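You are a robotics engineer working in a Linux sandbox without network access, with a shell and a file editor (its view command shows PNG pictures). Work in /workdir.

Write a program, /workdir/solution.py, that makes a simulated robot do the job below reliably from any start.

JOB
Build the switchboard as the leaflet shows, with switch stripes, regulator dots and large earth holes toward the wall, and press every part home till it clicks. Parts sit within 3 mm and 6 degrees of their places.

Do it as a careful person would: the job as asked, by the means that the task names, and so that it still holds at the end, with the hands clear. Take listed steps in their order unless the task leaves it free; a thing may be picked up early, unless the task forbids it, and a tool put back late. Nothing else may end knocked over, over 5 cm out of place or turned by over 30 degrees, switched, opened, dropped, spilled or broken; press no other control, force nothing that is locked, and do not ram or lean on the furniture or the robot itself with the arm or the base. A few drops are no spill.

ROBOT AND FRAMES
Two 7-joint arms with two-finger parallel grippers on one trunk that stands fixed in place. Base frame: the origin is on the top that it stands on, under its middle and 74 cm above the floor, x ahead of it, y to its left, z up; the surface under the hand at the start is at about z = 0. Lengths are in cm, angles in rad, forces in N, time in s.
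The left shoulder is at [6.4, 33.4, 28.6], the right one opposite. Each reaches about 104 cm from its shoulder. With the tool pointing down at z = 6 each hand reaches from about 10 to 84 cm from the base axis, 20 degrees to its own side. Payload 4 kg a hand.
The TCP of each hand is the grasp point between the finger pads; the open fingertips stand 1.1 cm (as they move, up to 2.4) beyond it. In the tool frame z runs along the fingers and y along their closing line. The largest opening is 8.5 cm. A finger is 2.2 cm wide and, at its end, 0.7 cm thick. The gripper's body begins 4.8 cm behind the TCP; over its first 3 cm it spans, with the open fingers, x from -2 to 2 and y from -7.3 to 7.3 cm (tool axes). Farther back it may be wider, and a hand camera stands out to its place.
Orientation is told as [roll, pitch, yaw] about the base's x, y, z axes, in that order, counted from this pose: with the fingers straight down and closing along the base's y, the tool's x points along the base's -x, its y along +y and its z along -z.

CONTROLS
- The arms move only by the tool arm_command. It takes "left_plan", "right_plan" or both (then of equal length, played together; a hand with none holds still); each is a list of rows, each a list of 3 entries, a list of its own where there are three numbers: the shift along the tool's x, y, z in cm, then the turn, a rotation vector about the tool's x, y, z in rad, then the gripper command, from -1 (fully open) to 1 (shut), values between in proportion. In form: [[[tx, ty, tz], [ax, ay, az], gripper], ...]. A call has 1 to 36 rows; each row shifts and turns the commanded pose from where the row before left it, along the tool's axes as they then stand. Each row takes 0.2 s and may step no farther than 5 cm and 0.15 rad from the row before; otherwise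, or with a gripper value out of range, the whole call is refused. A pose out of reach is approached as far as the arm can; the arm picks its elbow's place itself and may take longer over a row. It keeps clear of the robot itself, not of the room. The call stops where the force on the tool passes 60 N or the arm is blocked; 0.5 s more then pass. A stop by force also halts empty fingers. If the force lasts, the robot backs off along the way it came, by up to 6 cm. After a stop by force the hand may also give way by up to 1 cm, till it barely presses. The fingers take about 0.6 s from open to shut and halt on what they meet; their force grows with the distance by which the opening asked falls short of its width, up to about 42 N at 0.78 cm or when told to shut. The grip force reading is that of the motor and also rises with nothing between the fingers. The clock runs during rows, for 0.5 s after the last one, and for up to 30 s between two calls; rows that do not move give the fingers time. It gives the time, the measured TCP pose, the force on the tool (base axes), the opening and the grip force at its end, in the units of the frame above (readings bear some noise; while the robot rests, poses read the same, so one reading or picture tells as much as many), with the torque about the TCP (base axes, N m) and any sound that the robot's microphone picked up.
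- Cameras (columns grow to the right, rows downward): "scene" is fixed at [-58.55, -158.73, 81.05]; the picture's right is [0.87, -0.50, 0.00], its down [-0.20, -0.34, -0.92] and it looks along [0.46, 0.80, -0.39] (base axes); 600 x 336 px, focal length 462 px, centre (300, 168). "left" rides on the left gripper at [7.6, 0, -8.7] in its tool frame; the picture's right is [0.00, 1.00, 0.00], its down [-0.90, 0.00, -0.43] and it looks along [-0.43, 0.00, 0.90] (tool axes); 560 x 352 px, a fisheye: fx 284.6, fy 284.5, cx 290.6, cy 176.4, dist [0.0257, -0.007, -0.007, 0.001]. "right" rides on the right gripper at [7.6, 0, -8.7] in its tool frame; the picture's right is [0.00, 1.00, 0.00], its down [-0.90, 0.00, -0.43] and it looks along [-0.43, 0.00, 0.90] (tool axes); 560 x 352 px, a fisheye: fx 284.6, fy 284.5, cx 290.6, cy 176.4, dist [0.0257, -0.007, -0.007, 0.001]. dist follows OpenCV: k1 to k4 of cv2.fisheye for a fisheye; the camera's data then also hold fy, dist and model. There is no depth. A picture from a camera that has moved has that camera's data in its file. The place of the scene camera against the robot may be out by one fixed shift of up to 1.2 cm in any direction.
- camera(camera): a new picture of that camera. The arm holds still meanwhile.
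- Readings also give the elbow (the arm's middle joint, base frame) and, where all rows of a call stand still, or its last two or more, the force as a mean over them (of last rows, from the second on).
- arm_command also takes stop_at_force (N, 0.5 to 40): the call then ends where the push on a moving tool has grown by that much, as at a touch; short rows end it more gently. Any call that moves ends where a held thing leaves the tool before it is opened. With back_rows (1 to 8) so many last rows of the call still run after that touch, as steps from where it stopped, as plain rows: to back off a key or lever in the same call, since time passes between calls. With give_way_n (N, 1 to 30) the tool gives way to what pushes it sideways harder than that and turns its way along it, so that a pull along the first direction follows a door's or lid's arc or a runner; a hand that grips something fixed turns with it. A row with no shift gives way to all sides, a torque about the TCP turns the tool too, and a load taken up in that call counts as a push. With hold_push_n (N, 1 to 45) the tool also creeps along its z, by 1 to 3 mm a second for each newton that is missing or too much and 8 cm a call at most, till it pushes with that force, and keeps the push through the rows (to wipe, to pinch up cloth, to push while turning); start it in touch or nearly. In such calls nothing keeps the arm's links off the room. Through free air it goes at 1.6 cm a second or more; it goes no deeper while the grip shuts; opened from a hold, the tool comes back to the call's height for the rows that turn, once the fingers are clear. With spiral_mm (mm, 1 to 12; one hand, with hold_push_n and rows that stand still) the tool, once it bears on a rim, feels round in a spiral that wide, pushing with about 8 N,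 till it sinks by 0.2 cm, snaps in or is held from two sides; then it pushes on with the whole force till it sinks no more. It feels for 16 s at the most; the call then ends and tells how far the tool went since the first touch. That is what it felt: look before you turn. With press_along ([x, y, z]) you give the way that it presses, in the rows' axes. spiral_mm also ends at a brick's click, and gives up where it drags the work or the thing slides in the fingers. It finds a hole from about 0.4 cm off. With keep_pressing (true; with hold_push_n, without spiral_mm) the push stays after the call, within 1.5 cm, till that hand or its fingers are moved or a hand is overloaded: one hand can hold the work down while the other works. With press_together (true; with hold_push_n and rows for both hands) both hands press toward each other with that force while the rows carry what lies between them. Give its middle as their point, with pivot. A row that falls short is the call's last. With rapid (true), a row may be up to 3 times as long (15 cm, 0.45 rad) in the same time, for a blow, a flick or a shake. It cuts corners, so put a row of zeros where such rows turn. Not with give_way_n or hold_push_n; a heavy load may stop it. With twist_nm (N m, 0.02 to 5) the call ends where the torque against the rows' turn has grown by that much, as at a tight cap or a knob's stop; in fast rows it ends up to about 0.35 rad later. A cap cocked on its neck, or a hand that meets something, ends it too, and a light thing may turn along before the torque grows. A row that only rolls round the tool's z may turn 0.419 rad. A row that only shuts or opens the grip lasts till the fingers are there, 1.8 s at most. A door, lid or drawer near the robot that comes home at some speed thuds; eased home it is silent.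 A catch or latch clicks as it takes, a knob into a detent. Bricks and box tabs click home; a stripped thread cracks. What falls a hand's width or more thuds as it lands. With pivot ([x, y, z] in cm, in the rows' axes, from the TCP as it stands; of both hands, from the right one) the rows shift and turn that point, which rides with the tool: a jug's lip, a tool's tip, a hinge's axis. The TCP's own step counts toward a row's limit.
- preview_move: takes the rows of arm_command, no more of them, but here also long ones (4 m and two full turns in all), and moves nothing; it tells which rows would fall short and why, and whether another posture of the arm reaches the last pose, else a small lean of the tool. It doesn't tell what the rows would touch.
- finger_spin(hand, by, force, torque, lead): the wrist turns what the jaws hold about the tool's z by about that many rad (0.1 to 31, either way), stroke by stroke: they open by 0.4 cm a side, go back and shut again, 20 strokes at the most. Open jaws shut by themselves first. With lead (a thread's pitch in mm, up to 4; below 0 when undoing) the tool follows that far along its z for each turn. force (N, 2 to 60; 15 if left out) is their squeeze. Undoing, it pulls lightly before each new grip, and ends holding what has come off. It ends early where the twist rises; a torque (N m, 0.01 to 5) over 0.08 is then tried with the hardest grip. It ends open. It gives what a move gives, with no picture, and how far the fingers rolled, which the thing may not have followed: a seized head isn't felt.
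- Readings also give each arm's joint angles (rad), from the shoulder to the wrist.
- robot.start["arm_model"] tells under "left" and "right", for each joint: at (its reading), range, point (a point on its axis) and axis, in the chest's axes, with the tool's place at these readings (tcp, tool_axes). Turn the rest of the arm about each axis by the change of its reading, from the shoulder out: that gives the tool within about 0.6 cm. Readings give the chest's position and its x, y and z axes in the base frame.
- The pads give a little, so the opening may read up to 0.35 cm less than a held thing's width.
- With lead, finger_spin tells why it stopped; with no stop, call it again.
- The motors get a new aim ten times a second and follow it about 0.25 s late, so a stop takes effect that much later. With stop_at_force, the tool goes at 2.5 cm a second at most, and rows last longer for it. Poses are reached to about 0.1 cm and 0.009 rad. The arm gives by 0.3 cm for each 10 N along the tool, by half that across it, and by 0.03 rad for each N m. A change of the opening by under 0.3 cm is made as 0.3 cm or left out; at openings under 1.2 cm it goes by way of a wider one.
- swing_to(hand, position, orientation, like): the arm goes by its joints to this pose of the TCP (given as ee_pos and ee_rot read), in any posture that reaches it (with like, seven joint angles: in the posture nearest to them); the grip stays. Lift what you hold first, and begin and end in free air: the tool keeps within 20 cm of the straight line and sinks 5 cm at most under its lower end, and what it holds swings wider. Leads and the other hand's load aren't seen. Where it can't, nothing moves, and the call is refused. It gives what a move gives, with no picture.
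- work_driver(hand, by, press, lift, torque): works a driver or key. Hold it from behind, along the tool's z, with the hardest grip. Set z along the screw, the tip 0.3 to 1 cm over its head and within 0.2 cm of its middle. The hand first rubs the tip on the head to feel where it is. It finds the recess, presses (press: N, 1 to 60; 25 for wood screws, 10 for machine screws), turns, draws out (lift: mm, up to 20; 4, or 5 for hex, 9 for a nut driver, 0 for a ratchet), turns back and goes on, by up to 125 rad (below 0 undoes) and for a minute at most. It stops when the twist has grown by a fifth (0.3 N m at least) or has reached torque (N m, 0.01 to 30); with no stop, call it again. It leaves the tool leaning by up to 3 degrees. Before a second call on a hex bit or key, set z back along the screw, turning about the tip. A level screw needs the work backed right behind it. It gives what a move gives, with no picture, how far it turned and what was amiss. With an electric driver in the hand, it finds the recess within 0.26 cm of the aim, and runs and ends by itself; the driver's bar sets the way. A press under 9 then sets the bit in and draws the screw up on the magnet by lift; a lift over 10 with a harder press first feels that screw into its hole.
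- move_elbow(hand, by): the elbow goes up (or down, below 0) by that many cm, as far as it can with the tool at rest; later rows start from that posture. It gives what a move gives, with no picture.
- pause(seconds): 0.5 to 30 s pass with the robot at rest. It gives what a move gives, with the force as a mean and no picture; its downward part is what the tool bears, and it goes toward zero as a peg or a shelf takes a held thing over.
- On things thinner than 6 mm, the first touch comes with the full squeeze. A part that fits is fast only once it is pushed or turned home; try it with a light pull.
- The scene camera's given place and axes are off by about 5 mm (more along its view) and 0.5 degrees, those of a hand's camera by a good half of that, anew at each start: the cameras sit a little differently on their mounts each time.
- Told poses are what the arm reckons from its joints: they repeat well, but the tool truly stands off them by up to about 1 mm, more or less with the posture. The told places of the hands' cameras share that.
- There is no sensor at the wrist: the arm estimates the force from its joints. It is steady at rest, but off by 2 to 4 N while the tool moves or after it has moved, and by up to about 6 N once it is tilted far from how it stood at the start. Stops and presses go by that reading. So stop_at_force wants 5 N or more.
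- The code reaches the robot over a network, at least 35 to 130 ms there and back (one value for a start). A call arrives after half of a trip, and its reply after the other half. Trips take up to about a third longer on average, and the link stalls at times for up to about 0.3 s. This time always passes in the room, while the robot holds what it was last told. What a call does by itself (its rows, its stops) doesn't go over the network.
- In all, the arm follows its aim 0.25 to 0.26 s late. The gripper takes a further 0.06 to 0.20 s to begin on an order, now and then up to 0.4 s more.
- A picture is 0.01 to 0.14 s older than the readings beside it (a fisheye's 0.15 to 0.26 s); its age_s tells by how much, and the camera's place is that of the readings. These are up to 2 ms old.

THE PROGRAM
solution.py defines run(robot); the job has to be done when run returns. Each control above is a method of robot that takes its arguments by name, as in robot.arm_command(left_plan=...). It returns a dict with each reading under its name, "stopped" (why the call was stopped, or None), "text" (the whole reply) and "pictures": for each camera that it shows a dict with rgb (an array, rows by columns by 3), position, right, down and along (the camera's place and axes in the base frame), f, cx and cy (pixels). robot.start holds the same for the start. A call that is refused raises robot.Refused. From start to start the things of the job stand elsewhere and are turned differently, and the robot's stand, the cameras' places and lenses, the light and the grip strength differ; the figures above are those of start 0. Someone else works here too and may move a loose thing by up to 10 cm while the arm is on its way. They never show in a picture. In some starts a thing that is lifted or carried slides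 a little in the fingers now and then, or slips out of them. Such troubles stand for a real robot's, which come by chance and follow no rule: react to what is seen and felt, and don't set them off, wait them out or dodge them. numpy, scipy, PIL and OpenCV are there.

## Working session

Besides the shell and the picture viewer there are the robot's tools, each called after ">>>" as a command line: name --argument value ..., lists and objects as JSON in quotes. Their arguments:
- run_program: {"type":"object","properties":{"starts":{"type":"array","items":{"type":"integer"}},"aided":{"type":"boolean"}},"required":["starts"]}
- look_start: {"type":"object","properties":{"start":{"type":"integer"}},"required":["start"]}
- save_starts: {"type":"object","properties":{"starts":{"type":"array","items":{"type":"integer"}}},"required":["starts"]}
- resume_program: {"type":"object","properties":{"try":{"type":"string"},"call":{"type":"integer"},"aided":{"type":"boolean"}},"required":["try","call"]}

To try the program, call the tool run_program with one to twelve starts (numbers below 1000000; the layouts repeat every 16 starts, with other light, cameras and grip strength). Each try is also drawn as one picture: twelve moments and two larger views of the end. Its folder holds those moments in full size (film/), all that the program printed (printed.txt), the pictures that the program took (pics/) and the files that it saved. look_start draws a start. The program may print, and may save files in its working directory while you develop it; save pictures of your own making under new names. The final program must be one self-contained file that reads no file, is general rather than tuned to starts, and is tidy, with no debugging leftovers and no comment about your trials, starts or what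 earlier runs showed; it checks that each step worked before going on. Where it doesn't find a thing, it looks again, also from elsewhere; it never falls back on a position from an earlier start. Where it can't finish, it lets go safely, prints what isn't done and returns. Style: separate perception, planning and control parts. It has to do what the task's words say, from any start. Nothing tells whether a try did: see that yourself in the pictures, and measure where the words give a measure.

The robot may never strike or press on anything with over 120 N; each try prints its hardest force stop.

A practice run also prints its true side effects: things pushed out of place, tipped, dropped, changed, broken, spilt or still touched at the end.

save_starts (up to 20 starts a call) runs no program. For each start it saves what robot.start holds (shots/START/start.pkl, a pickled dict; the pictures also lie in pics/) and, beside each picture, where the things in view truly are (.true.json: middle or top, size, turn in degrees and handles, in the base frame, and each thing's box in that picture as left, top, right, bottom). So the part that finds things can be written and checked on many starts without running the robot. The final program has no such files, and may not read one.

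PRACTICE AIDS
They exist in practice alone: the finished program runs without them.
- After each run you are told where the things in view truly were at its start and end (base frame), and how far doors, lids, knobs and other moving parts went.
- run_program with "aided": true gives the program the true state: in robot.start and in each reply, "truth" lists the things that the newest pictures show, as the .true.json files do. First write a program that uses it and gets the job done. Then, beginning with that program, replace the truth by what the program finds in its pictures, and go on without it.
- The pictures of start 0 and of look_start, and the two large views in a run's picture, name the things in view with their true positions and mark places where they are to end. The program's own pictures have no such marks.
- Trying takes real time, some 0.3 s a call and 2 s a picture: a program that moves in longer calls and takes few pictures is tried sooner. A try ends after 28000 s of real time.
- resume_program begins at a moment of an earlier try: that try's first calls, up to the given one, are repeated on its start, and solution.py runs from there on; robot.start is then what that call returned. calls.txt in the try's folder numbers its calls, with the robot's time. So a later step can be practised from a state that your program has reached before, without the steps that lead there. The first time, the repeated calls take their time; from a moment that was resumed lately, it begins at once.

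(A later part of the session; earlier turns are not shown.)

```bash
cd /workdir && cat src/c_picture.py src/d_fit.py
```

```text
# ======================================================================================
# Perception: pictures
# ======================================================================================

@dataclass
class Picture:
    """A picture with its projection. The camera's frame is right, down, along."""
    rgb: np.ndarray
    usable: np.ndarray
    frame: np.ndarray
    focal: np.ndarray
    centre: np.ndarray
    fisheye: np.ndarray = None
    robot: tuple = ()     # balls that stand for the robot's body

    @staticmethod
    def from_reply(data, mount=np.eye(4)):
        rgb = np.asarray(data["rgb"], np.float32)
        axes = Rotation.from_matrix(np.array([data["right"], data["down"], data["along"]], float).T)
        picture = Picture(rgb, np.ones(rgb.shape[:2], np.uint8), pose(data["position"], axes.as_matrix()) @ mount,
                          np.array([data["f"], data.get("fy", data["f"])], float), np.array([data["cx"], data["cy"]]))
        if data.get("model") == "fisheye":
            picture.fisheye = np.r_[np.array(data["dist"], float)[::-1], 1]
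            picture.usable[:] = 0
            cv2.circle(picture.usable, tuple(picture.centre.astype(int).tolist()), 312, 1, -1)
        return picture

    @property
    def eye(self):
        return self.frame[:3, 3]

    def project(self, points, frame=None):
        frame = self.frame if frame is None else frame
        local = (points - frame[:3, 3]) @ frame[:3, :3]
        if self.fisheye is None:
            return self.centre + self.focal * local[..., :2] / np.maximum(local[..., 2:], 1e-3)
        radius = np.maximum(np.hypot(local[..., 0], local[..., 1]), 1e-9)
        angle = np.minimum(np.arctan2(radius, local[..., 2]), 1.45)
        bent = angle * np.polyval(self.fisheye, angle * angle)
        return self.centre + self.focal * local[..., :2] * (bent / radius)[..., None]

    def rays(self, pixels):
        flat = (np.asarray(pixels, float) - self.centre) / self.focal
        if self.fisheye is None:
            return np.concatenate([flat, np.ones_like(flat[..., :1])], -1) @ self.frame[:3, :3].T
        angle = bent = np.maximum(np.linalg.norm(flat, axis=-1, keepdims=True), 1e-9)
        for _ in range(4):
            angle = bent / np.polyval(self.fisheye, angle * angle)
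        return np.concatenate([flat * np.sin(angle) / bent, np.cos(angle)], -1) @ self.frame[:3, :3].T

    def on_plane(self, pixels, height):
        rays = self.rays(pixels)
        return self.eye + rays * (height - self.eye[2]) / np.minimum(rays[..., 2:], -1e-3)

    def shows(self, pixels):
        return sample(self.usable, pixels, cv2.INTER_NEAREST) > 0

    def close_up(self, point, radius, scale=None):
        """The neighbourhood of a point as a plain camera aimed at it would see it; scale is in px per cm."""
        distance = np.linalg.norm(point - self.eye)
        native = self.focal[0] / distance
        scale = scale or float(np.clip(native, 9, min(24, 280 / radius)))
        along = (point - self.eye) / distance
        right = unit(np.cross(self.frame[:3, 1], along))
        half = int(radius * scale)
        view = Picture(None, None, pose(self.eye, np.column_stack([right, np.cross(along, right), along])),
                       np.full(2, scale * distance), np.full(2, float(half)))
        steps = np.arange(2 * half + 1)
        pixels = self.project(self.eye + view.rays(np.dstack(np.meshgrid(steps, steps))))
        smooth = cv2.GaussianBlur(self.rgb, (0, 0), 0.4 * native / scale) if native > 1.4 * scale else self.rgb
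        view.rgb = np.maximum(sample(smooth, pixels, cv2.INTER_CUBIC, cv2.BORDER_REPLICATE), 0)
        view.usable = sample(self.usable, pixels, cv2.INTER_NEAREST)
        return view

    def paint_box(self, image, box, value, margin=0.0):
        corners = box.corners(margin)
        first, second = np.triu_indices(8, 1)
        share = np.linspace(0, 1, 9)[:, None, None]
        points = (corners[first] * share + corners[second] * (1 - share)).reshape(-1, 3)
        points = points[(points - self.eye) @ self.frame[:3, 2] > 0.5]
        if len(points) > 2:
            hull = cv2.convexHull(np.clip(self.project(points), -3000, 3000).round().astype(np.int32))
            cv2.fillConvexPoly(image, hull, value)

    def paint_ball(self, image, ball, value):
        offset = ball[:3] - self.eye
        distance = np.linalg.norm(offset)
        if distance > ball[3] and offset @ self.frame[:3, 2] > -0.1 * distance:
            side = unit(np.cross(offset, [0.31, 0.57, 0.76]))
            rim = disc(2 * ball[3], 0)[:, :2] @ [side, np.cross(side, offset / distance)]
            cv2.fillConvexPoly(image, cv2.convexHull(self.project(ball[:3] + rim).round().astype(np.int32)), value)

    def hide(self, boxes, margin=0.0):
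        for box in boxes:
            self.paint_box(self.usable, box, 0, margin)

    def labels(self, shape, at):
        """For each pixel the patch of the shape that it shows, with the shape at this pose."""
        image = np.zeros(self.usable.shape, np.uint8)
        corners = np.clip(self.project(place(at, shape.corners)), -2000, 2000)
        corners = (corners * 16).round().astype(np.int32)
        eye = place(inverse(at), self.eye)
        depth = np.maximum(shape.spans[:, 0] - eye[2], eye[2] - shape.spans[:, 1])
        order = np.lexsort((shape.normals[:, 2].round(2), -depth))
        for face in order[shape.facing(eye)[order]]:
            cv2.fillConvexPoly(image, corners[shape.faces[face]], int(shape.patches[face]), cv2.LINE_8, 4)
        return image


def sample(image, pixels, method=cv2.INTER_LINEAR, border=cv2.BORDER_CONSTANT):
    flat = np.clip(pixels, -1e4, 1e4).astype(np.float32).reshape(-1, 2)
    values = cv2.remap(image, np.resize(flat, (len(flat) // 1000 + 1, 1000, 2)), None, method, borderMode=border)
    return values.reshape((-1,) + image.shape[2:])[:len(flat)].reshape(pixels.shape[:-1] + image.shape[2:])


def colour_features(rgb):
    """Log brightness, and the red and blue shares against green."""
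    logs = np.log(rgb + 6.0)
    return np.stack([logs.mean(-1), logs[..., 0] - logs[..., 1], logs[..., 2] - logs[..., 1]], -1)


def ramp(value, zero, one):
    return np.clip((value - zero) / (one - zero), 0, 1)


def greenness(features):
    """How much greener than grey a colour is; low for wood, floor and all parts."""
    red, blue = features[..., 1], features[..., 2]
    return np.minimum(-(red + blue) / 2, 0.06 - 1.2 * red)


def peak(response, steps):
    """The place and height of each row's maximum, between the samples."""
    rows = np.arange(len(response))
    best = np.clip(response.argmax(1), 1, len(steps) - 2)
    before, top, after = response[rows, best - 1], response[rows, best], response[rows, best + 1]
    between = np.clip(0.5 * (before - after) / np.minimum(before - 2 * top + after, -1e-6), -1, 1)
    return steps[best] + between * (steps[1] - steps[0]), np.where(top >= np.maximum(before, after), top, 0)


def edge_pixels(picture, points, along, frame=None):
    """Pixels of points on edges, with each edge's normal in the picture."""
    pixels = picture.project(points, frame)
    tangents = unit(picture.project(points + 0.01 * along, frame) - pixels)
    return pixels, np.column_stack([-tangents[:, 1], tangents[:, 0]])


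def profiles(image, pixels, normals, steps):
    """The picture's values across edges, averaged along them a little."""
    across = pixels[:, None] + steps[:, None] * normals[:, None]
    along = np.column_stack([normals[:, 1], -normals[:, 0]])[:, None]
    return sum(sample(image, across + side * along, cv2.INTER_CUBIC) for side in (-1, 0, 1)) / 3


# ======================================================================================
# Perception: fitting the parts' shapes
# ======================================================================================

def patch_colours(view, shape, labels):
    count = len(shape.materials)
    inner = cv2.erode(labels, np.ones((3, 3))) == cv2.dilate(labels, np.ones((3, 3)))
    weights = (view.usable * np.where(inner, 1.0, 0.02)).ravel()
    sums = [np.bincount(labels.ravel(), weights * view.rgb[..., channel].ravel(), count) for channel in range(3)]
    return np.column_stack(sums) / (np.bincount(labels.ravel(), weights, count)[:, None] + 1e-6)


def match_edges(view, shape, at, reach):
    """Seeks the shape's visible edges in the view, up to reach pixels from where they should be.

    Gives points of the shape, their edges' normals, where they were found, and how clearly.
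    """
    labels = view.labels(shape, at)
    colours = patch_colours(view, shape, labels)
    first = np.flatnonzero(shape.facing(place(inverse(at), view.eye))[shape.face_of_corner])
    lines = shape.corners[shape.next_corner[first]] - shape.corners[first]
    counts = np.ceil(np.linalg.norm(lines, axis=1) / 0.3).astype(int)
    edge = np.repeat(np.arange(len(first)), counts)
    share = (np.arange(len(edge)) - (np.cumsum(counts) - counts)[edge] + 0.5) / counts[edge]
    points = shape.corners[first[edge]] + lines[edge] * share[:, None]
    pixels, normals = edge_pixels(view, place(at, points), unit(lines[edge]) @ at[:3, :3].T)
    inside, outside = (sample(labels, pixels + side * normals, cv2.INTER_NEAREST) for side in (-1.3, 1.3))
    keep = (inside == shape.patches[shape.face_of_corner[first[edge]]]) & (outside < inside)
    keep &= view.shows(pixels + 2 * normals) & view.shows(pixels - 2 * normals)
    points, pixels, normals, inside, outside = (a[keep] for a in (points, pixels, normals, inside, outside))
    if not len(points):
        return points, normals, pixels, np.zeros(0)
    steps = np.arange(-reach - 1.5, reach + 1.6, 0.5)
    values = profiles(view.rgb, pixels, normals, steps)
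    contrast = np.where(outside[:, None] == 0, values[:, -2:].mean(1), colours[outside]) - colours[inside]
    response = ((values[:, 4:] - values[:, :-4]) * unit(contrast)[:, None]).sum(-1)
    offsets, strength = peak(response * (1 - 0.4 * (steps[2:-2] / (reach + 0.5)) ** 2), steps[2:-2])
    clarity = ramp(np.minimum(strength, np.linalg.norm(contrast, axis=1)), 6, 40)
    return points, normals, pixels + offsets[:, None] * normals, clarity


def adjust(views, shape, poses, count, reaches):
    """Finds count unknowns, each expected within about 1, so that the shape's edges meet those in the views.

    poses(unknowns) gives the shape's pose for each view.
    """
    unknowns = np.zeros(count)
    for reach in reaches:
        matches = [match_edges(view, shape, at, reach) for view, at in zip(views, poses(unknowns))]
        clarity = np.concatenate([match[3] for match in matches])

        def misses(trial):
            return np.concatenate([((view.project(place(at, points)) - found) * normals).sum(1)
                                   for view, at, (points, normals, found, _) in zip(views, poses(trial), matches)])

        miss = misses(unknowns)
        slopes = np.column_stack([(misses(unknowns + step) - miss) / 0.01 for step in 0.01 * np.eye(count)])
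        step = np.zeros(count)
        for softness in reach * np.array([1, 0.6, 0.4, 0.3]):
            weighted = slopes.T * clarity / (1 + ((miss + slopes @ step) / softness) ** 2)
            step = -np.linalg.solve(weighted @ slopes + np.eye(count), weighted @ miss + unknowns)
        unknowns = unknowns + step
    return unknowns


def nudge(amounts):
    return pose(amounts[:3], turn(amounts[3:]))


def refine(view, shape, start, axes, freedom, reaches=(3, 2, 1.5, 1.5)):
    """The pose at which the shape fits; freedom is how far it may be off along and about these axes."""
    pivot = pose(place(start, shape.centre), axes)
    spread = np.diag(freedom)[np.flatnonzero(freedom)]

    def poses(unknowns):
        return [pivot @ nudge(unknowns @ spread) @ inverse(pivot) @ start]

    return poses(adjust([view], shape, poses, len(spread), reaches))[0]


def agreement(view, shape, at):
    """The share of the shape's visible edges that the view shows in their place."""
    points, normals, found, clarity = match_edges(view, shape, at, 3)
    miss = ((view.project(place(at, points)) - found) * normals).sum(1)
    return float((ramp(clarity, 0, 0.3) * ramp(np.abs(miss), 1.6, 0.6)).sum() / (len(points) + 3))


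def calibrate(pictures, board):
    """The board's pose and the error of the camera's mount, from several pictures of the empty board."""
    views = [picture.close_up(board[:3, 3], 16) for picture in pictures]
    spread = np.diag([1, 1, 0, 0, 0, 0.05])[[0, 1, 5]]

    def solution(unknowns):
        return board @ nudge(unknowns[:3] @ spread), nudge(unknowns[3:] * np.repeat([0.12, 0.001], 3))

    def poses(unknowns):
        at, mount = solution(unknowns)
        return [picture.frame @ inverse(mount) @ inverse(picture.frame) @ at for picture in pictures]

    best = adjust(views, BOARD, poses, 9, (8, 6, 4, 3, 2, 1.5, 1.5))
    return *solution(best), np.median([agreement(view, BOARD, at) for view, at in zip(views, poses(best))])


def measure_hold(picture, tool, kind, hold):
    """The part's pose in the tool's frame as the picture shows it between the fingers, and how well it fits."""
    shape, centre = kind.shape, place(tool @ hold, kind.shape.centre)
    if kind is not COVER:
        picture = replace(picture, usable=np.ones_like(picture.usable))
    radius = min(float(np.linalg.norm(shape.high - shape.centre)) + 1.8, 11)
    view, coarse = picture.close_up(centre, radius), picture.close_up(centre, radius, 9)
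    freedom = [0.25, 0.05, 0.08, 0.01, 0.06, 0.01]
    fits = []
    for shift, pitch in [(0, 0), (0.25, 0), (-0.25, 0), (0.7, 0), (-0.7, 0), (0, 0.25), (0, -0.25), (0, 0.5), (0, -0.5)]:
        at = tool @ pose(shift * X + Z, turn(pitch * Y)) @ pose(-Z) @ hold
        at = refine(view, shape, refine(coarse, shape, at, tool[:3, :3], freedom, (4, 3, 2)), tool[:3, :3], freedom)
        fit = agreement(view, shape, at)
        fits.append((fit - 0.15 * np.linalg.norm(place(at, shape.centre) - centre), inverse(tool) @ at, fit))
    return max(fits, key=lambda fit: fit[0])[1:]


def measure_seated(picture, kind, home):
    """How the part stands against its place, as a pose in that place's frame, and how well it fits."""
    view = picture.close_up(place(home, kind.shape.centre), 16 if kind is COVER else 5)
    at = refine(view, kind.shape, home, home[:3, :3], [0.2, 0.2, 0.3, 0.02, 0.02, 0.03], (4, 3, 2, 1.5))
    return inverse(home) @ at, agreement(view, kind.shape, at)
```

```bash
cd /workdir && cat src/e_sight.py src/f_scene.py
```

```text
# ======================================================================================
# Perception: telling the parts apart
# ======================================================================================

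# Colour features less those of the table nearby: means, then spreads.
# Two rows for each material: its upright faces, then those that face up.
# The last row is for things of a stronger green than the table's.
LOOKS = np.array([
    [-0.50, 0.00, -0.02, 0.45, 0.055, 0.075], [0.00, 0.00, 0.00, 0.18, 0.035, 0.035],
    [-0.90, 0.11, 0.05, 0.35, 0.060, 0.110], [-0.20, 0.18, 0.19, 0.22, 0.040, 0.045],
    [0.25, 0.12, 0.10, 0.36, 0.050, 0.070], [0.88, 0.17, 0.16, 0.24, 0.040, 0.040],
    [0.00, 0.12, 0.10, 0.36, 0.050, 0.070], [0.60, 0.17, 0.17, 0.24, 0.040, 0.040],
    [-0.55, 0.95, -0.05, 0.40, 0.400, 0.150], [0.00, 0.95, 0.05, 0.35, 0.400, 0.150],
    [-0.50, 0.70, -0.65, 0.35, 0.170, 0.300], [0.20, 0.65, -0.60, 0.28, 0.200, 0.300],
    [-0.50, -0.55, -0.45, 0.40, 0.170, 0.220],
], np.float32)
LEVEL = [0.5, 0.5, 0.08, 0, 0, 0.15]


def table_colours(picture):
    """For each pixel the colour features of the bare table around it."""
    features = colour_features(cv2.GaussianBlur(picture.rgb, (0, 0), 0.7))
    weight = ramp(greenness(features), 0.06, 0.13) * picture.usable
    sums = np.dstack([features * weight[..., None], weight]).astype(np.float32)
    sums = cv2.resize(sums, None, fx=0.25, fy=0.25, interpolation=cv2.INTER_AREA)
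    sums = cv2.GaussianBlur(sums, (0, 0), 5) + 0.01 * cv2.GaussianBlur(sums, (0, 0), 25) + 1e-12
    return cv2.resize(sums[..., :3] / sums[..., 3:], picture.rgb.shape[1::-1])


def gains(picture, table):
    """For each pixel and each row of LOOKS, how much better it explains the pixel than the table does."""
    off = ((colour_features(picture.rgb) - table)[..., None, :] - LOOKS[:, :3]) / LOOKS[:, 3:]
    cost = 3.5 * np.log1p((off * off).sum(-1) / 4) + np.log(LOOKS[:, 3:]).sum(1)
    gain = np.clip(cost[..., :2].min(-1, keepdims=True) - cost, -8, 8) * picture.usable[..., None]
    gain[..., :2] = 0
    return gain.astype(np.float32)


def looks_of(view, shape, at):
    """For each pixel the row of LOOKS that it would show; 0 beside the shape."""
    rows = 2 * shape.materials
    rows[shape.patches] += shape.normals @ at[2, :3] > 0.6
    return rows[view.labels(shape, at)]


@dataclass
class Sighting:
    kind: Kind
    pose: np.ndarray
    distance: float = 0.0                       # from which it was seen
    doubts: dict = field(default_factory=dict)  # how much worse each kind fits
    face_seen: bool = False
    poses: dict = field(default_factory=dict)   # the best pose of each kind


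class Neighbourhood:
    """The part of a picture around one thing, for trying shapes on it."""

    def __init__(self, picture, table, point, radius, scale=None):
        self.view = picture.close_up(point, radius, scale)
        self.gain = gains(self.view, sample(table, picture.project(point)[None], border=cv2.BORDER_REPLICATE)[0])
        self.scale = self.view.focal[0] / np.linalg.norm(point - picture.eye)

    def score(self, shape, at):
        rows = looks_of(self.view, shape, at)
        return np.take_along_axis(self.gain, rows[..., None], -1).sum() / self.scale ** 2

    def best_shift(self, shape, at, reach):
        """The score and the pose after the best level shift of up to reach cm."""
        rows = looks_of(self.view, shape, at)
        down, right = np.nonzero(rows)
        steps = np.arange(-int(reach * self.scale), int(reach * self.scale) + 1, 2)
        shifts = grid(steps, steps).astype(int)
        height, width, count = self.gain.shape
        index = ((down * width + right) * count + rows[down, right])[:, None] + shifts @ [count, width * count]
        scores = self.gain.take(index, mode="clip").sum(0)
        centre = place(at, shape.centre)
        found = self.view.on_plane(self.view.project(centre) + shifts[scores.argmax()], centre[2])
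        return scores.max() / self.scale ** 2, shifted(at, found - centre)

    def confirms(self, shape, at):
        """Whether the shape is in view at this pose, with its colours and edges, and stands free."""
        inside = self.view.labels(shape, at) > 0
        if not inside.any() or self.view.usable[inside].mean() < 0.8:
            return False
        gap, band = (cv2.dilate(inside.astype(np.uint8), np.ones((2 * int(width * self.scale) + 1,) * 2)) > 0
                     for width in (0.3, 0.8))
        crowded = (self.gain.max(-1)[band & ~gap] > 2.5).mean()
        mean_gain = self.score(shape, at) * self.scale ** 2 / inside.sum()
        return crowded < 0.3 and mean_gain > 1.0 and agreement(self.view, shape, at) > 0.42


def settled(kind, rough, floor):
    """The resting pose of this kind that is nearest to a rough pose, or None."""
    rest = max(kind.rests, key=lambda candidate: candidate[2, :3] @ rough[2, :3])
    if rest[2, :3] @ rough[2, :3] < 0.94:
        return None
    at = flat_pose(0, 0, floor, yaw_of(rough @ inverse(rest))) @ rest
    return shifted(at, (place(rough, Z * 1.5) - place(at, Z * 1.5)) * [1, 1, 0])


def rough_poses(near, point, kinds, floor):
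    """The best few guesses at what lies at this point, as (score, kind, pose)."""
    guesses = []
    for kind in kinds:
        for rest in kind.rests:
            lying = abs(rest[2, 2]) < 0.5
            if lying and min(rest[2, :2]) > -0.5:
                continue
            period = 2 * np.pi if lying else {"narrow": np.pi, "wide": np.pi / 2, "cap": 0.1}[kind.family]
            tries = [near.best_shift(kind.shape, flat_pose(*point[:2], floor, yaw) @ rest, 2.0)
                     for yaw in np.arange(0, period - 0.01, np.pi / 12)]
            score, at = max(tries, key=lambda attempt: attempt[0])
            guesses.append((score, kind, at))
    guesses.sort(key=lambda guess: -guess[0])
    return [guess for guess in guesses[:3] if guess[0] > 0.75 * guesses[0][0]]


def identify(picture, table, guesses, floor):
    """Tries each kind and each way round on rough (kind, pose) guesses; gives the best as a sighting, or None."""
    point = place(guesses[0][1], guesses[0][0].shape.centre)
    wide, near = Neighbourhood(picture, table, point, 4.6, 8), Neighbourhood(picture, table, point, 4.6)
    fits = []
    for guessed, rough in guesses:
        rough = refine(wide.view, guessed.shape, rough, np.eye(3), LEVEL, (4, 3, 2))
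        for kind in [other for other in SMALL_KINDS if other.family == guessed.family]:
            if kind.family == "cap" and kind is not guessed:
                continue
            for quarters in range(0, 4, {"narrow": 2, "wide": 1, "cap": 4}[kind.family]):
                at = settled(kind, rough @ flat_pose(0, 0, 0, quarters * np.pi / 2), floor)
                if at is not None:
                    at = refine(near.view, kind.shape, at, np.eye(3), LEVEL, (3, 2, 1.5))
                    fits.append((near.score(kind.shape, at) + feature_support(near.view, kind.shape, at), kind, at))
    best, kind, at = max(fits, key=lambda fit: fit[0])
    if not near.confirms(kind.shape, at):
        return None
    fits = sorted((fit for fit in fits if fit[1].family == kind.family), key=lambda fit: fit[0])
    doubts, poses = {fit[1]: best - fit[0] for fit in fits}, {fit[1]: fit[2] for fit in fits}
    distance = float(np.linalg.norm(picture.eye - point))
    return Sighting(kind, at, distance, doubts, bool(unit(picture.eye - point) @ at[:3, 2] > 0.45 and distance < 27), poses)


def recognise(picture, table, point, floor=0.0):
    near = Neighbourhood(picture, table, point, 6.0, 5)
    guesses = rough_poses(near, point, [WHITE_SWITCH, OUTLET, LENS, KNOB], floor)
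    return identify(picture, table, [guess[1:] for guess in guesses], floor) if guesses else None


def feature_support(view, shape, at):
    """How well the view bears out the edges of what stands on a module's face, or is drawn on it."""
    points, normals, found, clarity = match_edges(view, shape, at, 2)
    miss = ((view.project(place(at, points)) - found) * normals).sum(1)
    feature = (points[:, 2] > FACE - 0.01) & (np.abs(points[:, :2]) < shape.high[:2] - 0.1).all(1)
    return 0.2 * float((ramp(clarity, 0, 0.3) * ramp(np.abs(miss), 1.4, 0.4) - 0.4)[feature].sum())


# ======================================================================================
# Perception: the scene
# ======================================================================================

def best_placement(evidence, plane, yaws, weights):
    """Slides a pattern over evidence on a level grid; gives its best pose and score.

    weights(u, v) gives the pattern, for each layer of evidence, at these distances from its middle.
    """
    step = plane[1, 0, 0] - plane[0, 0, 0]
    steps = np.arange(-int(17 / step), int(17 / step) + 1) * step
    x, y = np.meshgrid(steps, steps, indexing="ij")
    results = []
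    for yaw in yaws:
        patterns = weights(np.abs(x * np.cos(yaw) + y * np.sin(yaw)), np.abs(y * np.cos(yaw) - x * np.sin(yaw)))
        scores = sum(cv2.filter2D(layer.astype(np.float32), -1, pattern.astype(np.float32), borderType=cv2.BORDER_CONSTANT)
                     for layer, pattern in zip(evidence, patterns))
        results.append((scores.max(), flat_pose(*plane.reshape(-1, 3)[scores.argmax()], yaw)))
    return max(results, key=lambda result: result[0])[::-1]


def level_grid(centre, reach, step):
    steps = np.arange(-reach, reach + step / 2, step)
    return (grid(steps, steps, [0]) + centre).reshape(len(steps), len(steps), 3)


def share(region):
    return region / region.sum()


def against_table(picture):
    """Colour features, the table's typical ones, and how little each pixel looks like the table."""
    features = colour_features(cv2.GaussianBlur(picture.rgb, (0, 0), 0.6))
    green = greenness(features)
    return features, np.median(features[green > np.percentile(green, 80)], 0), ramp(green, 0.13, 0.05)


def find_board(pictures, near=None):
    """The board, up to half a turn, as a grey plate with two darker rows; with the strength of the evidence."""
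    if near is None:
        plane, yaws = level_grid([45, 0, BOARD_TOP], 75, 0.5), np.radians(np.arange(0, 180, 4))
    else:
        plane, yaws = level_grid(near[:3, 3], 18, 0.2), yaw_of(near) + np.radians(np.arange(-7, 8))
    blur = 2.5 / (plane[1, 0, 0] - plane[0, 0, 0])
    plate, shade = np.zeros((2,) + plane.shape[:2])
    for picture in pictures:
        features, table, foreign = against_table(picture)
        off = features - table
        pixels = picture.project(plane)
        seen = picture.shows(pixels)
        grey = seen * sample(foreign * ramp(off[..., 0], 0.55, 0.3) * ramp(off[..., 1] - off[..., 2], 0.4, 0.2), pixels)
        brightness = sample(features[..., 0], pixels)
        mean = cv2.GaussianBlur(brightness * grey, (0, 0), blur) / (cv2.GaussianBlur(grey, (0, 0), blur) + 1e-3)
        plate += (2 * grey - 1) * seen
        shade += np.clip(brightness - mean, -0.4, 0.4) * grey

    def weights(u, v):
        top, rows = (u < 10.9) & (v < 7.7), (u < 9.1) & (np.abs(v - ROW) < 2.05)
        around = (u < 14) & (v < 11) & ((u > 11.4) | (v > 8.2))
        return share(top) - 0.5 * share(around), 3 * (share(top & ~rows) - share(rows))

    return best_placement([plate, shade], plane, yaws, weights)


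def facing_wall(board, pictures):
    """Turns the board's frame so that y points to the side where the leaflet hides the table."""
    def bare(side):
        points = place(board, grid(np.arange(-14, 15, 2), side * np.arange(23, 36, 2), [-BOARD_TOP]))
        return np.max([picture.shows(picture.project(points)) * (1 - sample(against_table(picture)[2], picture.project(points)))
                       for picture in pictures], 0).mean()

    return board if bare(-1) > bare(1) else board @ flat_pose(0, 0, 0, np.pi)


def leaflet_evidence(picture, ground, stands):
    """For each stand (u, v, yaw) of the leaflet, how well its white rim shows there against the table."""
    features, table, foreign = against_table(picture)
    white = foreign * ramp(features[..., 0] - table[0], 0.1, 0.4) * ramp(features[..., 2], -0.35, -0.2)
    white = ((white - 0.5) * picture.usable).astype(np.float32)
    across, up, scores = np.linspace(-20, 20, 9), np.linspace(1, 24, 6), np.zeros(len(stands))
    for inset in (0.35, -0.35, 1.0, -1.0, -2.5):
        half = LEAFLET_WIDTH / 2 - inset
        rim = np.concatenate([grid(across, [inset], [0]), grid([-half, half], up, [0])]) @ turn(X * LEAFLET_LEAN).T
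        rim[:, 2] = np.maximum(rim[:, 2], 0)
        flat = (rim[:, 0] + 1j * rim[:, 1]) * np.exp(1j * stands[:, 2:]) + stands[:, :1] + 1j * stands[:, 1:2]
        points = place(ground, np.stack(np.broadcast_arrays(flat.real, flat.imag, rim[:, 2]), -1))
        scores += sample(white, picture.project(points)).sum(1) * (1.5 if inset > 0 else -1)
    return scores


def find_cover(picture, centre, height):
    """The cover as a bright frame with two windows, refined by its edges; None if it is not in the picture."""
    plane = level_grid([*centre[:2], height + 0.7], 45, 0.5)
    features, table, foreign = against_table(picture)
    pixels = picture.project(plane)
    bright = sample(foreign * ramp(features[..., 0] - table[0], 0.15, 0.45), pixels)

    def weights(u, v):
        outline, windows = (u < 11.4) & (v < 8.2), (u < 9.3) & (np.abs(v - ROW) < 2.35)
        return [share(outline & ~windows) - 0.6 * share(windows) - 0.4 * share((u < 13.4) & (v < 10.2) & ~outline)]

    rough, score = best_placement([(bright - 0.5) * picture.shows(pixels)], plane, np.radians(np.arange(0, 180, 5)), weights)
    return track_cover(picture, shifted(rough, -0.7 * Z)) if score > 0.45 else None


def track_cover(picture, rough):
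    shape, freedom = COVER.shape, [0.7, 0.7, 0.15, 0.008, 0.008, 0.06]
    at = refine(picture.close_up(rough[:3, 3], 16, 7), shape, rough, np.eye(3), freedom, (6, 4, 3, 2))
    view = picture.close_up(at[:3, 3], 16)
    at = refine(view, shape, at, np.eye(3), freedom)
    if agreement(view, shape, at) < 0.6 or picture.shows(picture.project(place(at, shape.corners))).mean() < 0.3:
        return None
    return Sighting(COVER, at, float(np.linalg.norm(picture.eye - at[:3, 3])), {COVER: 0.0}, True)


@dataclass(eq=False)
class Part:
    """A loose part as it is believed to be."""
    kind: Kind
    pose: np.ndarray
    distance: float = np.inf
    doubts: dict = field(default_factory=dict)
    face_seen: bool = False
    age: int = 99         # pictures taken since it was last measured from close by
    floor: float = 0.0
    failed: list = field(default_factory=list)   # tool poses at which taking it went wrong
    identity: object = field(default_factory=object)

    @property
    def centre(self):
        return place(self.pose, self.kind.shape.centre)

    @property
    def box(self):
        return self.kind.shape.box(self.pose)

    def update(self, sighting):
        weight = min(1.0, (20 / sighting.distance) ** 2)
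        self.doubts = {kind: 0.6 * self.doubts.get(kind, 0) + weight * doubt for kind, doubt in sighting.doubts.items()}
        kind = min(self.doubts, key=self.doubts.get)
        self.kind, self.pose = kind, sighting.poses.get(kind, sighting.pose)
        self.distance, self.face_seen = sighting.distance, sighting.face_seen
        self.age = 0 if sighting.distance < 35 else 99


class Scene:
    """All that the pictures have told about the table and what is on it."""
    STEP = 0.5

    def __init__(self, board):
        self.board = board
        self.boards = {side: board for side in SIDES}   # the board as each arm has measured it
        self.parts, self.seated, self.clutter, self.puzzles = [], [], [], []
        self.battens = None
        self.ground = shifted(board, -board[2, 3] * Z)
        self.u, self.v = np.arange(-75, 75, self.STEP), np.arange(-50, 55, self.STEP)
        self.cells = place(self.ground, grid(self.u, self.v, [0])).reshape(len(self.u), len(self.v), 3)
        self.bare, self.bare_from_afar = np.zeros((2,) + self.cells.shape[:2], bool)
        self.covered = np.zeros(self.bare.shape, int)
        self.unsearched = np.zeros(self.bare.shape)
        self.search_again(board[:3, 3], 40)
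        self.stands = grid(np.arange(-18, 18.1, 0.5), np.arange(15, 28.1, 0.5), np.radians(np.arange(-12, 13, 2)))
        self.stand_scores = np.zeros(len(self.stands))
        self.leaflet = self.wall = None

    def spare(self, kind):
        """How many more parts of this kind seem to lie about than are still needed."""
        needed = sum(seat.kind is kind and seat not in self.seated for seat in SEATS)
        return sum(part.kind is kind for part in self.parts) - needed

    # ---- what stands in the way

    def fixtures(self):
        top = -self.board[2, 3]
        return [Box.between(self.board, (-11.4, -8.2, top), (11.4, 8.2, 0)),
                Box.between(self.board, (-14.2, -10.4, top), (14.2, 10.4, top + 1.3)),
                Box.between(self.board, (4.3, 8, top), (6.8, 11, top + 4.2))]

    def seated_boxes(self):
        return [seat.kind.shape.box(seat.pose(self.board)) for seat in self.seated]

    def obstacles(self, without=None):
        boxes = [self.leaflet, self.wall, *self.fixtures(), *self.seated_boxes(), *self.clutter]
        boxes += [part.box for part in self.parts if without is None or part.identity is not without.identity]
        return boxes + ([] if self.battens is None else [self.battens])

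    def note_leaflet(self, picture):
        distance = np.linalg.norm(picture.eye - place(self.ground, (0, 25, 10)))
        self.stand_scores += leaflet_evidence(picture, self.ground, self.stands) * min(1, 45 / distance) ** 2
        u, v, yaw = self.stands[self.stand_scores.argmax()]
        sheet = self.ground @ flat_pose(u, v, 0, yaw) @ pose(axes=turn(X * LEAFLET_LEAN))
        half = LEAFLET_WIDTH / 2 + 0.7
        self.leaflet = Box.between(sheet, (-half, 0, -14), (half, LEAFLET_HEIGHT + 1.5, 0.7))

    def place_wall(self):
        """Puts the wall right behind the farthest bare table that has been seen."""
        wide = ndimage.binary_opening(self.bare | self.bare_from_afar, np.ones((9, 9)))
        wall = max(self.v[wide.any(0)].max(initial=0) - 2, 36)
        self.wall = Box.between(self.ground, (-300, wall, -50), (300, wall + 100, 250))

    def place_clutter(self):
        """Boxes around whatever else was seen to stand on the table."""
        unknown = (self.covered > 0) & ~self.bare & (np.abs(self.u) < 70)[:, None] & (np.abs(self.v) < 38)
        labels, count = ndimage.label(ndimage.binary_opening(unknown, np.ones((4, 4))))
        self.clutter = []
        for index, region in enumerate(ndimage.find_objects(labels), 1):
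            points = self.cells[region][labels[region] == index][:, :2].astype(np.float32)
            (x, y), (width, length), angle = cv2.minAreaRect(points)
            box = Box(flat_pose(x, y, 2.5, np.radians(angle)), np.array([width / 2 + 0.7, length / 2 + 0.7, 2.5]))
            if 9 < max(width, length) < 30 and all(box.distance(part.centre) > 2 for part in self.parts):
                self.clutter.append(box)

    def room(self, without):
        """Points of the table, and the distance from each to anything that is not known to be bare table."""
        bare = ndimage.binary_closing(self.bare, np.ones((3, 3)))
        points = self.cells[::4, ::4].reshape(-1, 3)
        room = ndimage.distance_transform_edt(np.pad(bare, 1))[1:-1:4, 1:-1:4].ravel() * self.STEP
        inland = np.all([self.over_table(points + shift) for shift in grid([-5, 5], [-5, 5], [0])], 0)
        return points, inland * np.min([room, *[box.distance(points + Z) for box in self.obstacles(without)]], 0)

    def over_table(self, points):
        u, v, _ = place(inverse(self.ground), points).T
        return (np.abs(u) < 68) & (np.abs(v) < 37) & (self.leaflet.distance(points * [1, 1, 0] + Z) > 0)

    # ---- looking

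    def search_again(self, centre, spread):
        distance = np.linalg.norm((self.cells - centre)[..., :2], axis=-1)
        on_table = (np.abs(self.u) < 60)[:, None] & (np.abs(self.v) < 36)
        self.unsearched = np.maximum(self.unsearched, on_table / (1 + (distance / spread) ** 2))

    def unsearched_cells(self):
        """Some cells where a part might still lie, and the square cm that each stands for."""
        cells, weights = self.cells[::5, ::5].reshape(-1, 3), self.unsearched[::5, ::5].ravel()
        free = np.min([box.distance(cells + 0.5 * Z) for box in [self.leaflet, *self.fixtures()]], 0) > 1.5
        return cells[free & (weights > 0)], weights[free & (weights > 0)] * (5 * self.STEP) ** 2

    @staticmethod
    def searchable(picture, cells):
        """Whether a part on each cell would show whole and large enough in the picture."""
        offset = picture.eye - cells
        near = (np.linalg.norm(offset, axis=-1) < 53) & (unit(offset)[..., 2] > 0.6)
        pixels = picture.project(cells)
        return near & np.all([picture.shows(pixels + shift) for shift in grid([-13, 13], [-13, 13])], 0)

    def note_from_afar(self, picture):
        green = (against_table(picture)[2] < 0.5).astype(np.uint8)
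        self.bare_from_afar |= sample(green, picture.project(self.cells), cv2.INTER_NEAREST) > 0
        self.place_wall()
        self.note_leaflet(picture)

    def note(self, picture):
        """Brings the table's map and the loose parts up to date with a hand camera's picture."""
        table = table_colours(picture)
        foreign = cv2.GaussianBlur(gains(picture, table).max(-1), (0, 0), 1) > 2
        for part in self.parts:
            part.age += 1
        self.note_cover(picture)
        small = [part for part in self.parts if part.kind is not COVER]
        for part in sorted(small, key=lambda part: np.linalg.norm(part.centre - picture.eye)):
            self.recheck(part, picture, table, foreign)
        unexplained = self.discover(picture, table, foreign)
        self.note_table(picture, foreign)
        for point in unexplained:
            if sum(apart(point, other) < 2 for other in self.puzzles) < 3:
                near = np.linalg.norm((self.cells - point)[..., :2], axis=-1) < 3
                self.unsearched[near] = 1
        self.puzzles += unexplained

    def note_table(self, picture, foreign):
        def on_cells(image):
            return sample(image.astype(np.uint8), pixels, cv2.INTER_NEAREST) > 0

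        pixels, clear = picture.project(self.cells), self.masked(picture, [self.leaflet, *self.fixtures()])
        green = greenness(colour_features(cv2.GaussianBlur(picture.rgb, (0, 0), 1))) > 0.09
        self.bare |= on_cells(green & ~foreign & (clear.usable > 0)) & (unit(picture.eye - self.cells)[..., 2] > 0.35)
        searched = self.searchable(clear, self.cells)
        self.covered += searched & on_cells(foreign & (self.without(picture).usable > 0))
        self.unsearched *= np.where(searched, 0, np.where(self.searchable(picture, self.cells), 0.5, 1))
        self.place_wall()
        self.place_clutter()

    @staticmethod
    def masked(picture, boxes, keep=None):
        """The picture with the robot and these boxes masked, but where the box to keep stands before them."""
        def paint(boxes, balls):
            for box in boxes:
                picture.paint_box(mask, box, 0, 0.4 if box.half.max() > 5 else 0.2)
            for ball in balls:
                picture.paint_ball(mask, ball, 0)

        mask, boxes = np.ones_like(picture.usable), boxes + MAST_BOXES
        paint(boxes, picture.robot)
        if keep is not None:
            picture.paint_box(mask, keep, 1, 0.2)
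            sight = np.linspace(keep.corners(), picture.eye, 40).reshape(-1, 3)
            paint([box for box in boxes if box.distance(sight).min() < 0],
                  [ball for ball in picture.robot if np.linalg.norm(sight - ball[:3], axis=1).min() < ball[3] - 0.5])
        return replace(picture, usable=picture.usable & mask)

    def without(self, picture, keep=None):
        """The picture with all known things masked, but for the part to keep."""
        boxes = [box for box in self.obstacles(keep) if not any(box is other for other in [self.wall, *self.clutter])]
        return self.masked(picture, boxes, keep and keep.box)

    def note_cover(self, picture):
        if any(seat.kind is COVER for seat in self.seated):
            return
        cover = next((part for part in self.parts if part.kind is COVER), None)
        sighting = None
        if cover is not None:
            distance = np.linalg.norm(cover.centre - picture.eye)
            if distance > min(1.2 * cover.distance + 8, 60) or picture.shows(picture.project(place(cover.pose, COVER.shape.corners))).mean() < 0.45:
                return
            sighting = track_cover(picture, cover.pose)
        sighting = sighting or find_cover(picture, picture.eye, BATTEN) or (cover and find_cover(picture, picture.eye, 0))
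        if sighting and cover is None:
            cover = Part(COVER, sighting.pose)
            self.parts.append(cover)
            self.battens = self.battens or Box.between(flat_pose(*sighting.pose[:2, 3], 0, yaw_of(sighting.pose)), (-9.5, -8.8, 0), (9.5, 8.8, BATTEN))
        if sighting:
            cover.update(sighting)
        elif cover is not None and distance < 30:
            self.lose(cover)

    def lose(self, part):
        self.parts.remove(part)
        self.search_again(part.centre, 10)

    def recheck(self, part, picture, table, foreign):
        """Drops a part that is gone from its place, and measures it anew where this picture shows it well."""
        distance = np.linalg.norm(part.centre - picture.eye)
        steep = unit(picture.eye - part.centre)[2] > 0.5
        if distance > 55 or not steep or not picture.shows(picture.project(part.centre)[None])[0]:
            return
        alone = self.without(picture, part)
        if alone.shows(picture.project(part.box.corners() * 0.8 + part.centre * 0.2)).mean() < 0.7:
            return
        if foreign[(picture.labels(part.kind.shape, part.pose) > 0) & (alone.usable > 0)].mean() < 0.2:
            self.lose(part)
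        elif distance < max(0.85 * part.distance, 24):
            sighting = identify(alone, table, [(part.kind, part.pose)], part.floor)
            sighting = sighting or recognise(alone, table, part.centre, part.floor)
            if sighting:
                part.update(sighting)
            else:
                part.distance = np.inf

    def discover(self, picture, table, foreign):
        """Adds the parts that were not known yet; gives the places of things that it cannot make out."""
        unexplained = []
        for _ in range(3):
            free = self.without(picture)
            blobs = cv2.morphologyEx(foreign.astype(np.uint8) & free.usable, cv2.MORPH_OPEN, np.ones((3, 3)))
            _, _, stats, centres = cv2.connectedComponentsWithStats(blobs)
            found = False
            for area, point in zip(stats[1:, cv2.CC_STAT_AREA], picture.on_plane(centres[1:], 1.2)):
                distance = np.linalg.norm(point - picture.eye)
                u, v, _ = place(inverse(self.ground), point)
                if (distance > 55 or picture.eye[2] < 0.55 * distance or not 1.3 < area * (distance / picture.focal[0]) ** 2 < 70
                        or abs(u) > 62 or abs(v) > 39 or any(apart(point, other) < 1.5 for other in unexplained)):
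                    continue
                sighting = recognise(self.without(picture), table, point)
                if sighting:
                    part = Part(sighting.kind, sighting.pose)
                    part.update(sighting)
                    self.parts = [other for other in self.parts if apart(other.centre, part.centre) > 1.8] + [part]
                    found = True
                elif free.shows(picture.project(point + grid([-1.5, 1.5], [-1.5, 1.5], [0]))).all():
                    unexplained.append(point)
            if not found:
                break
        return unexplained
```

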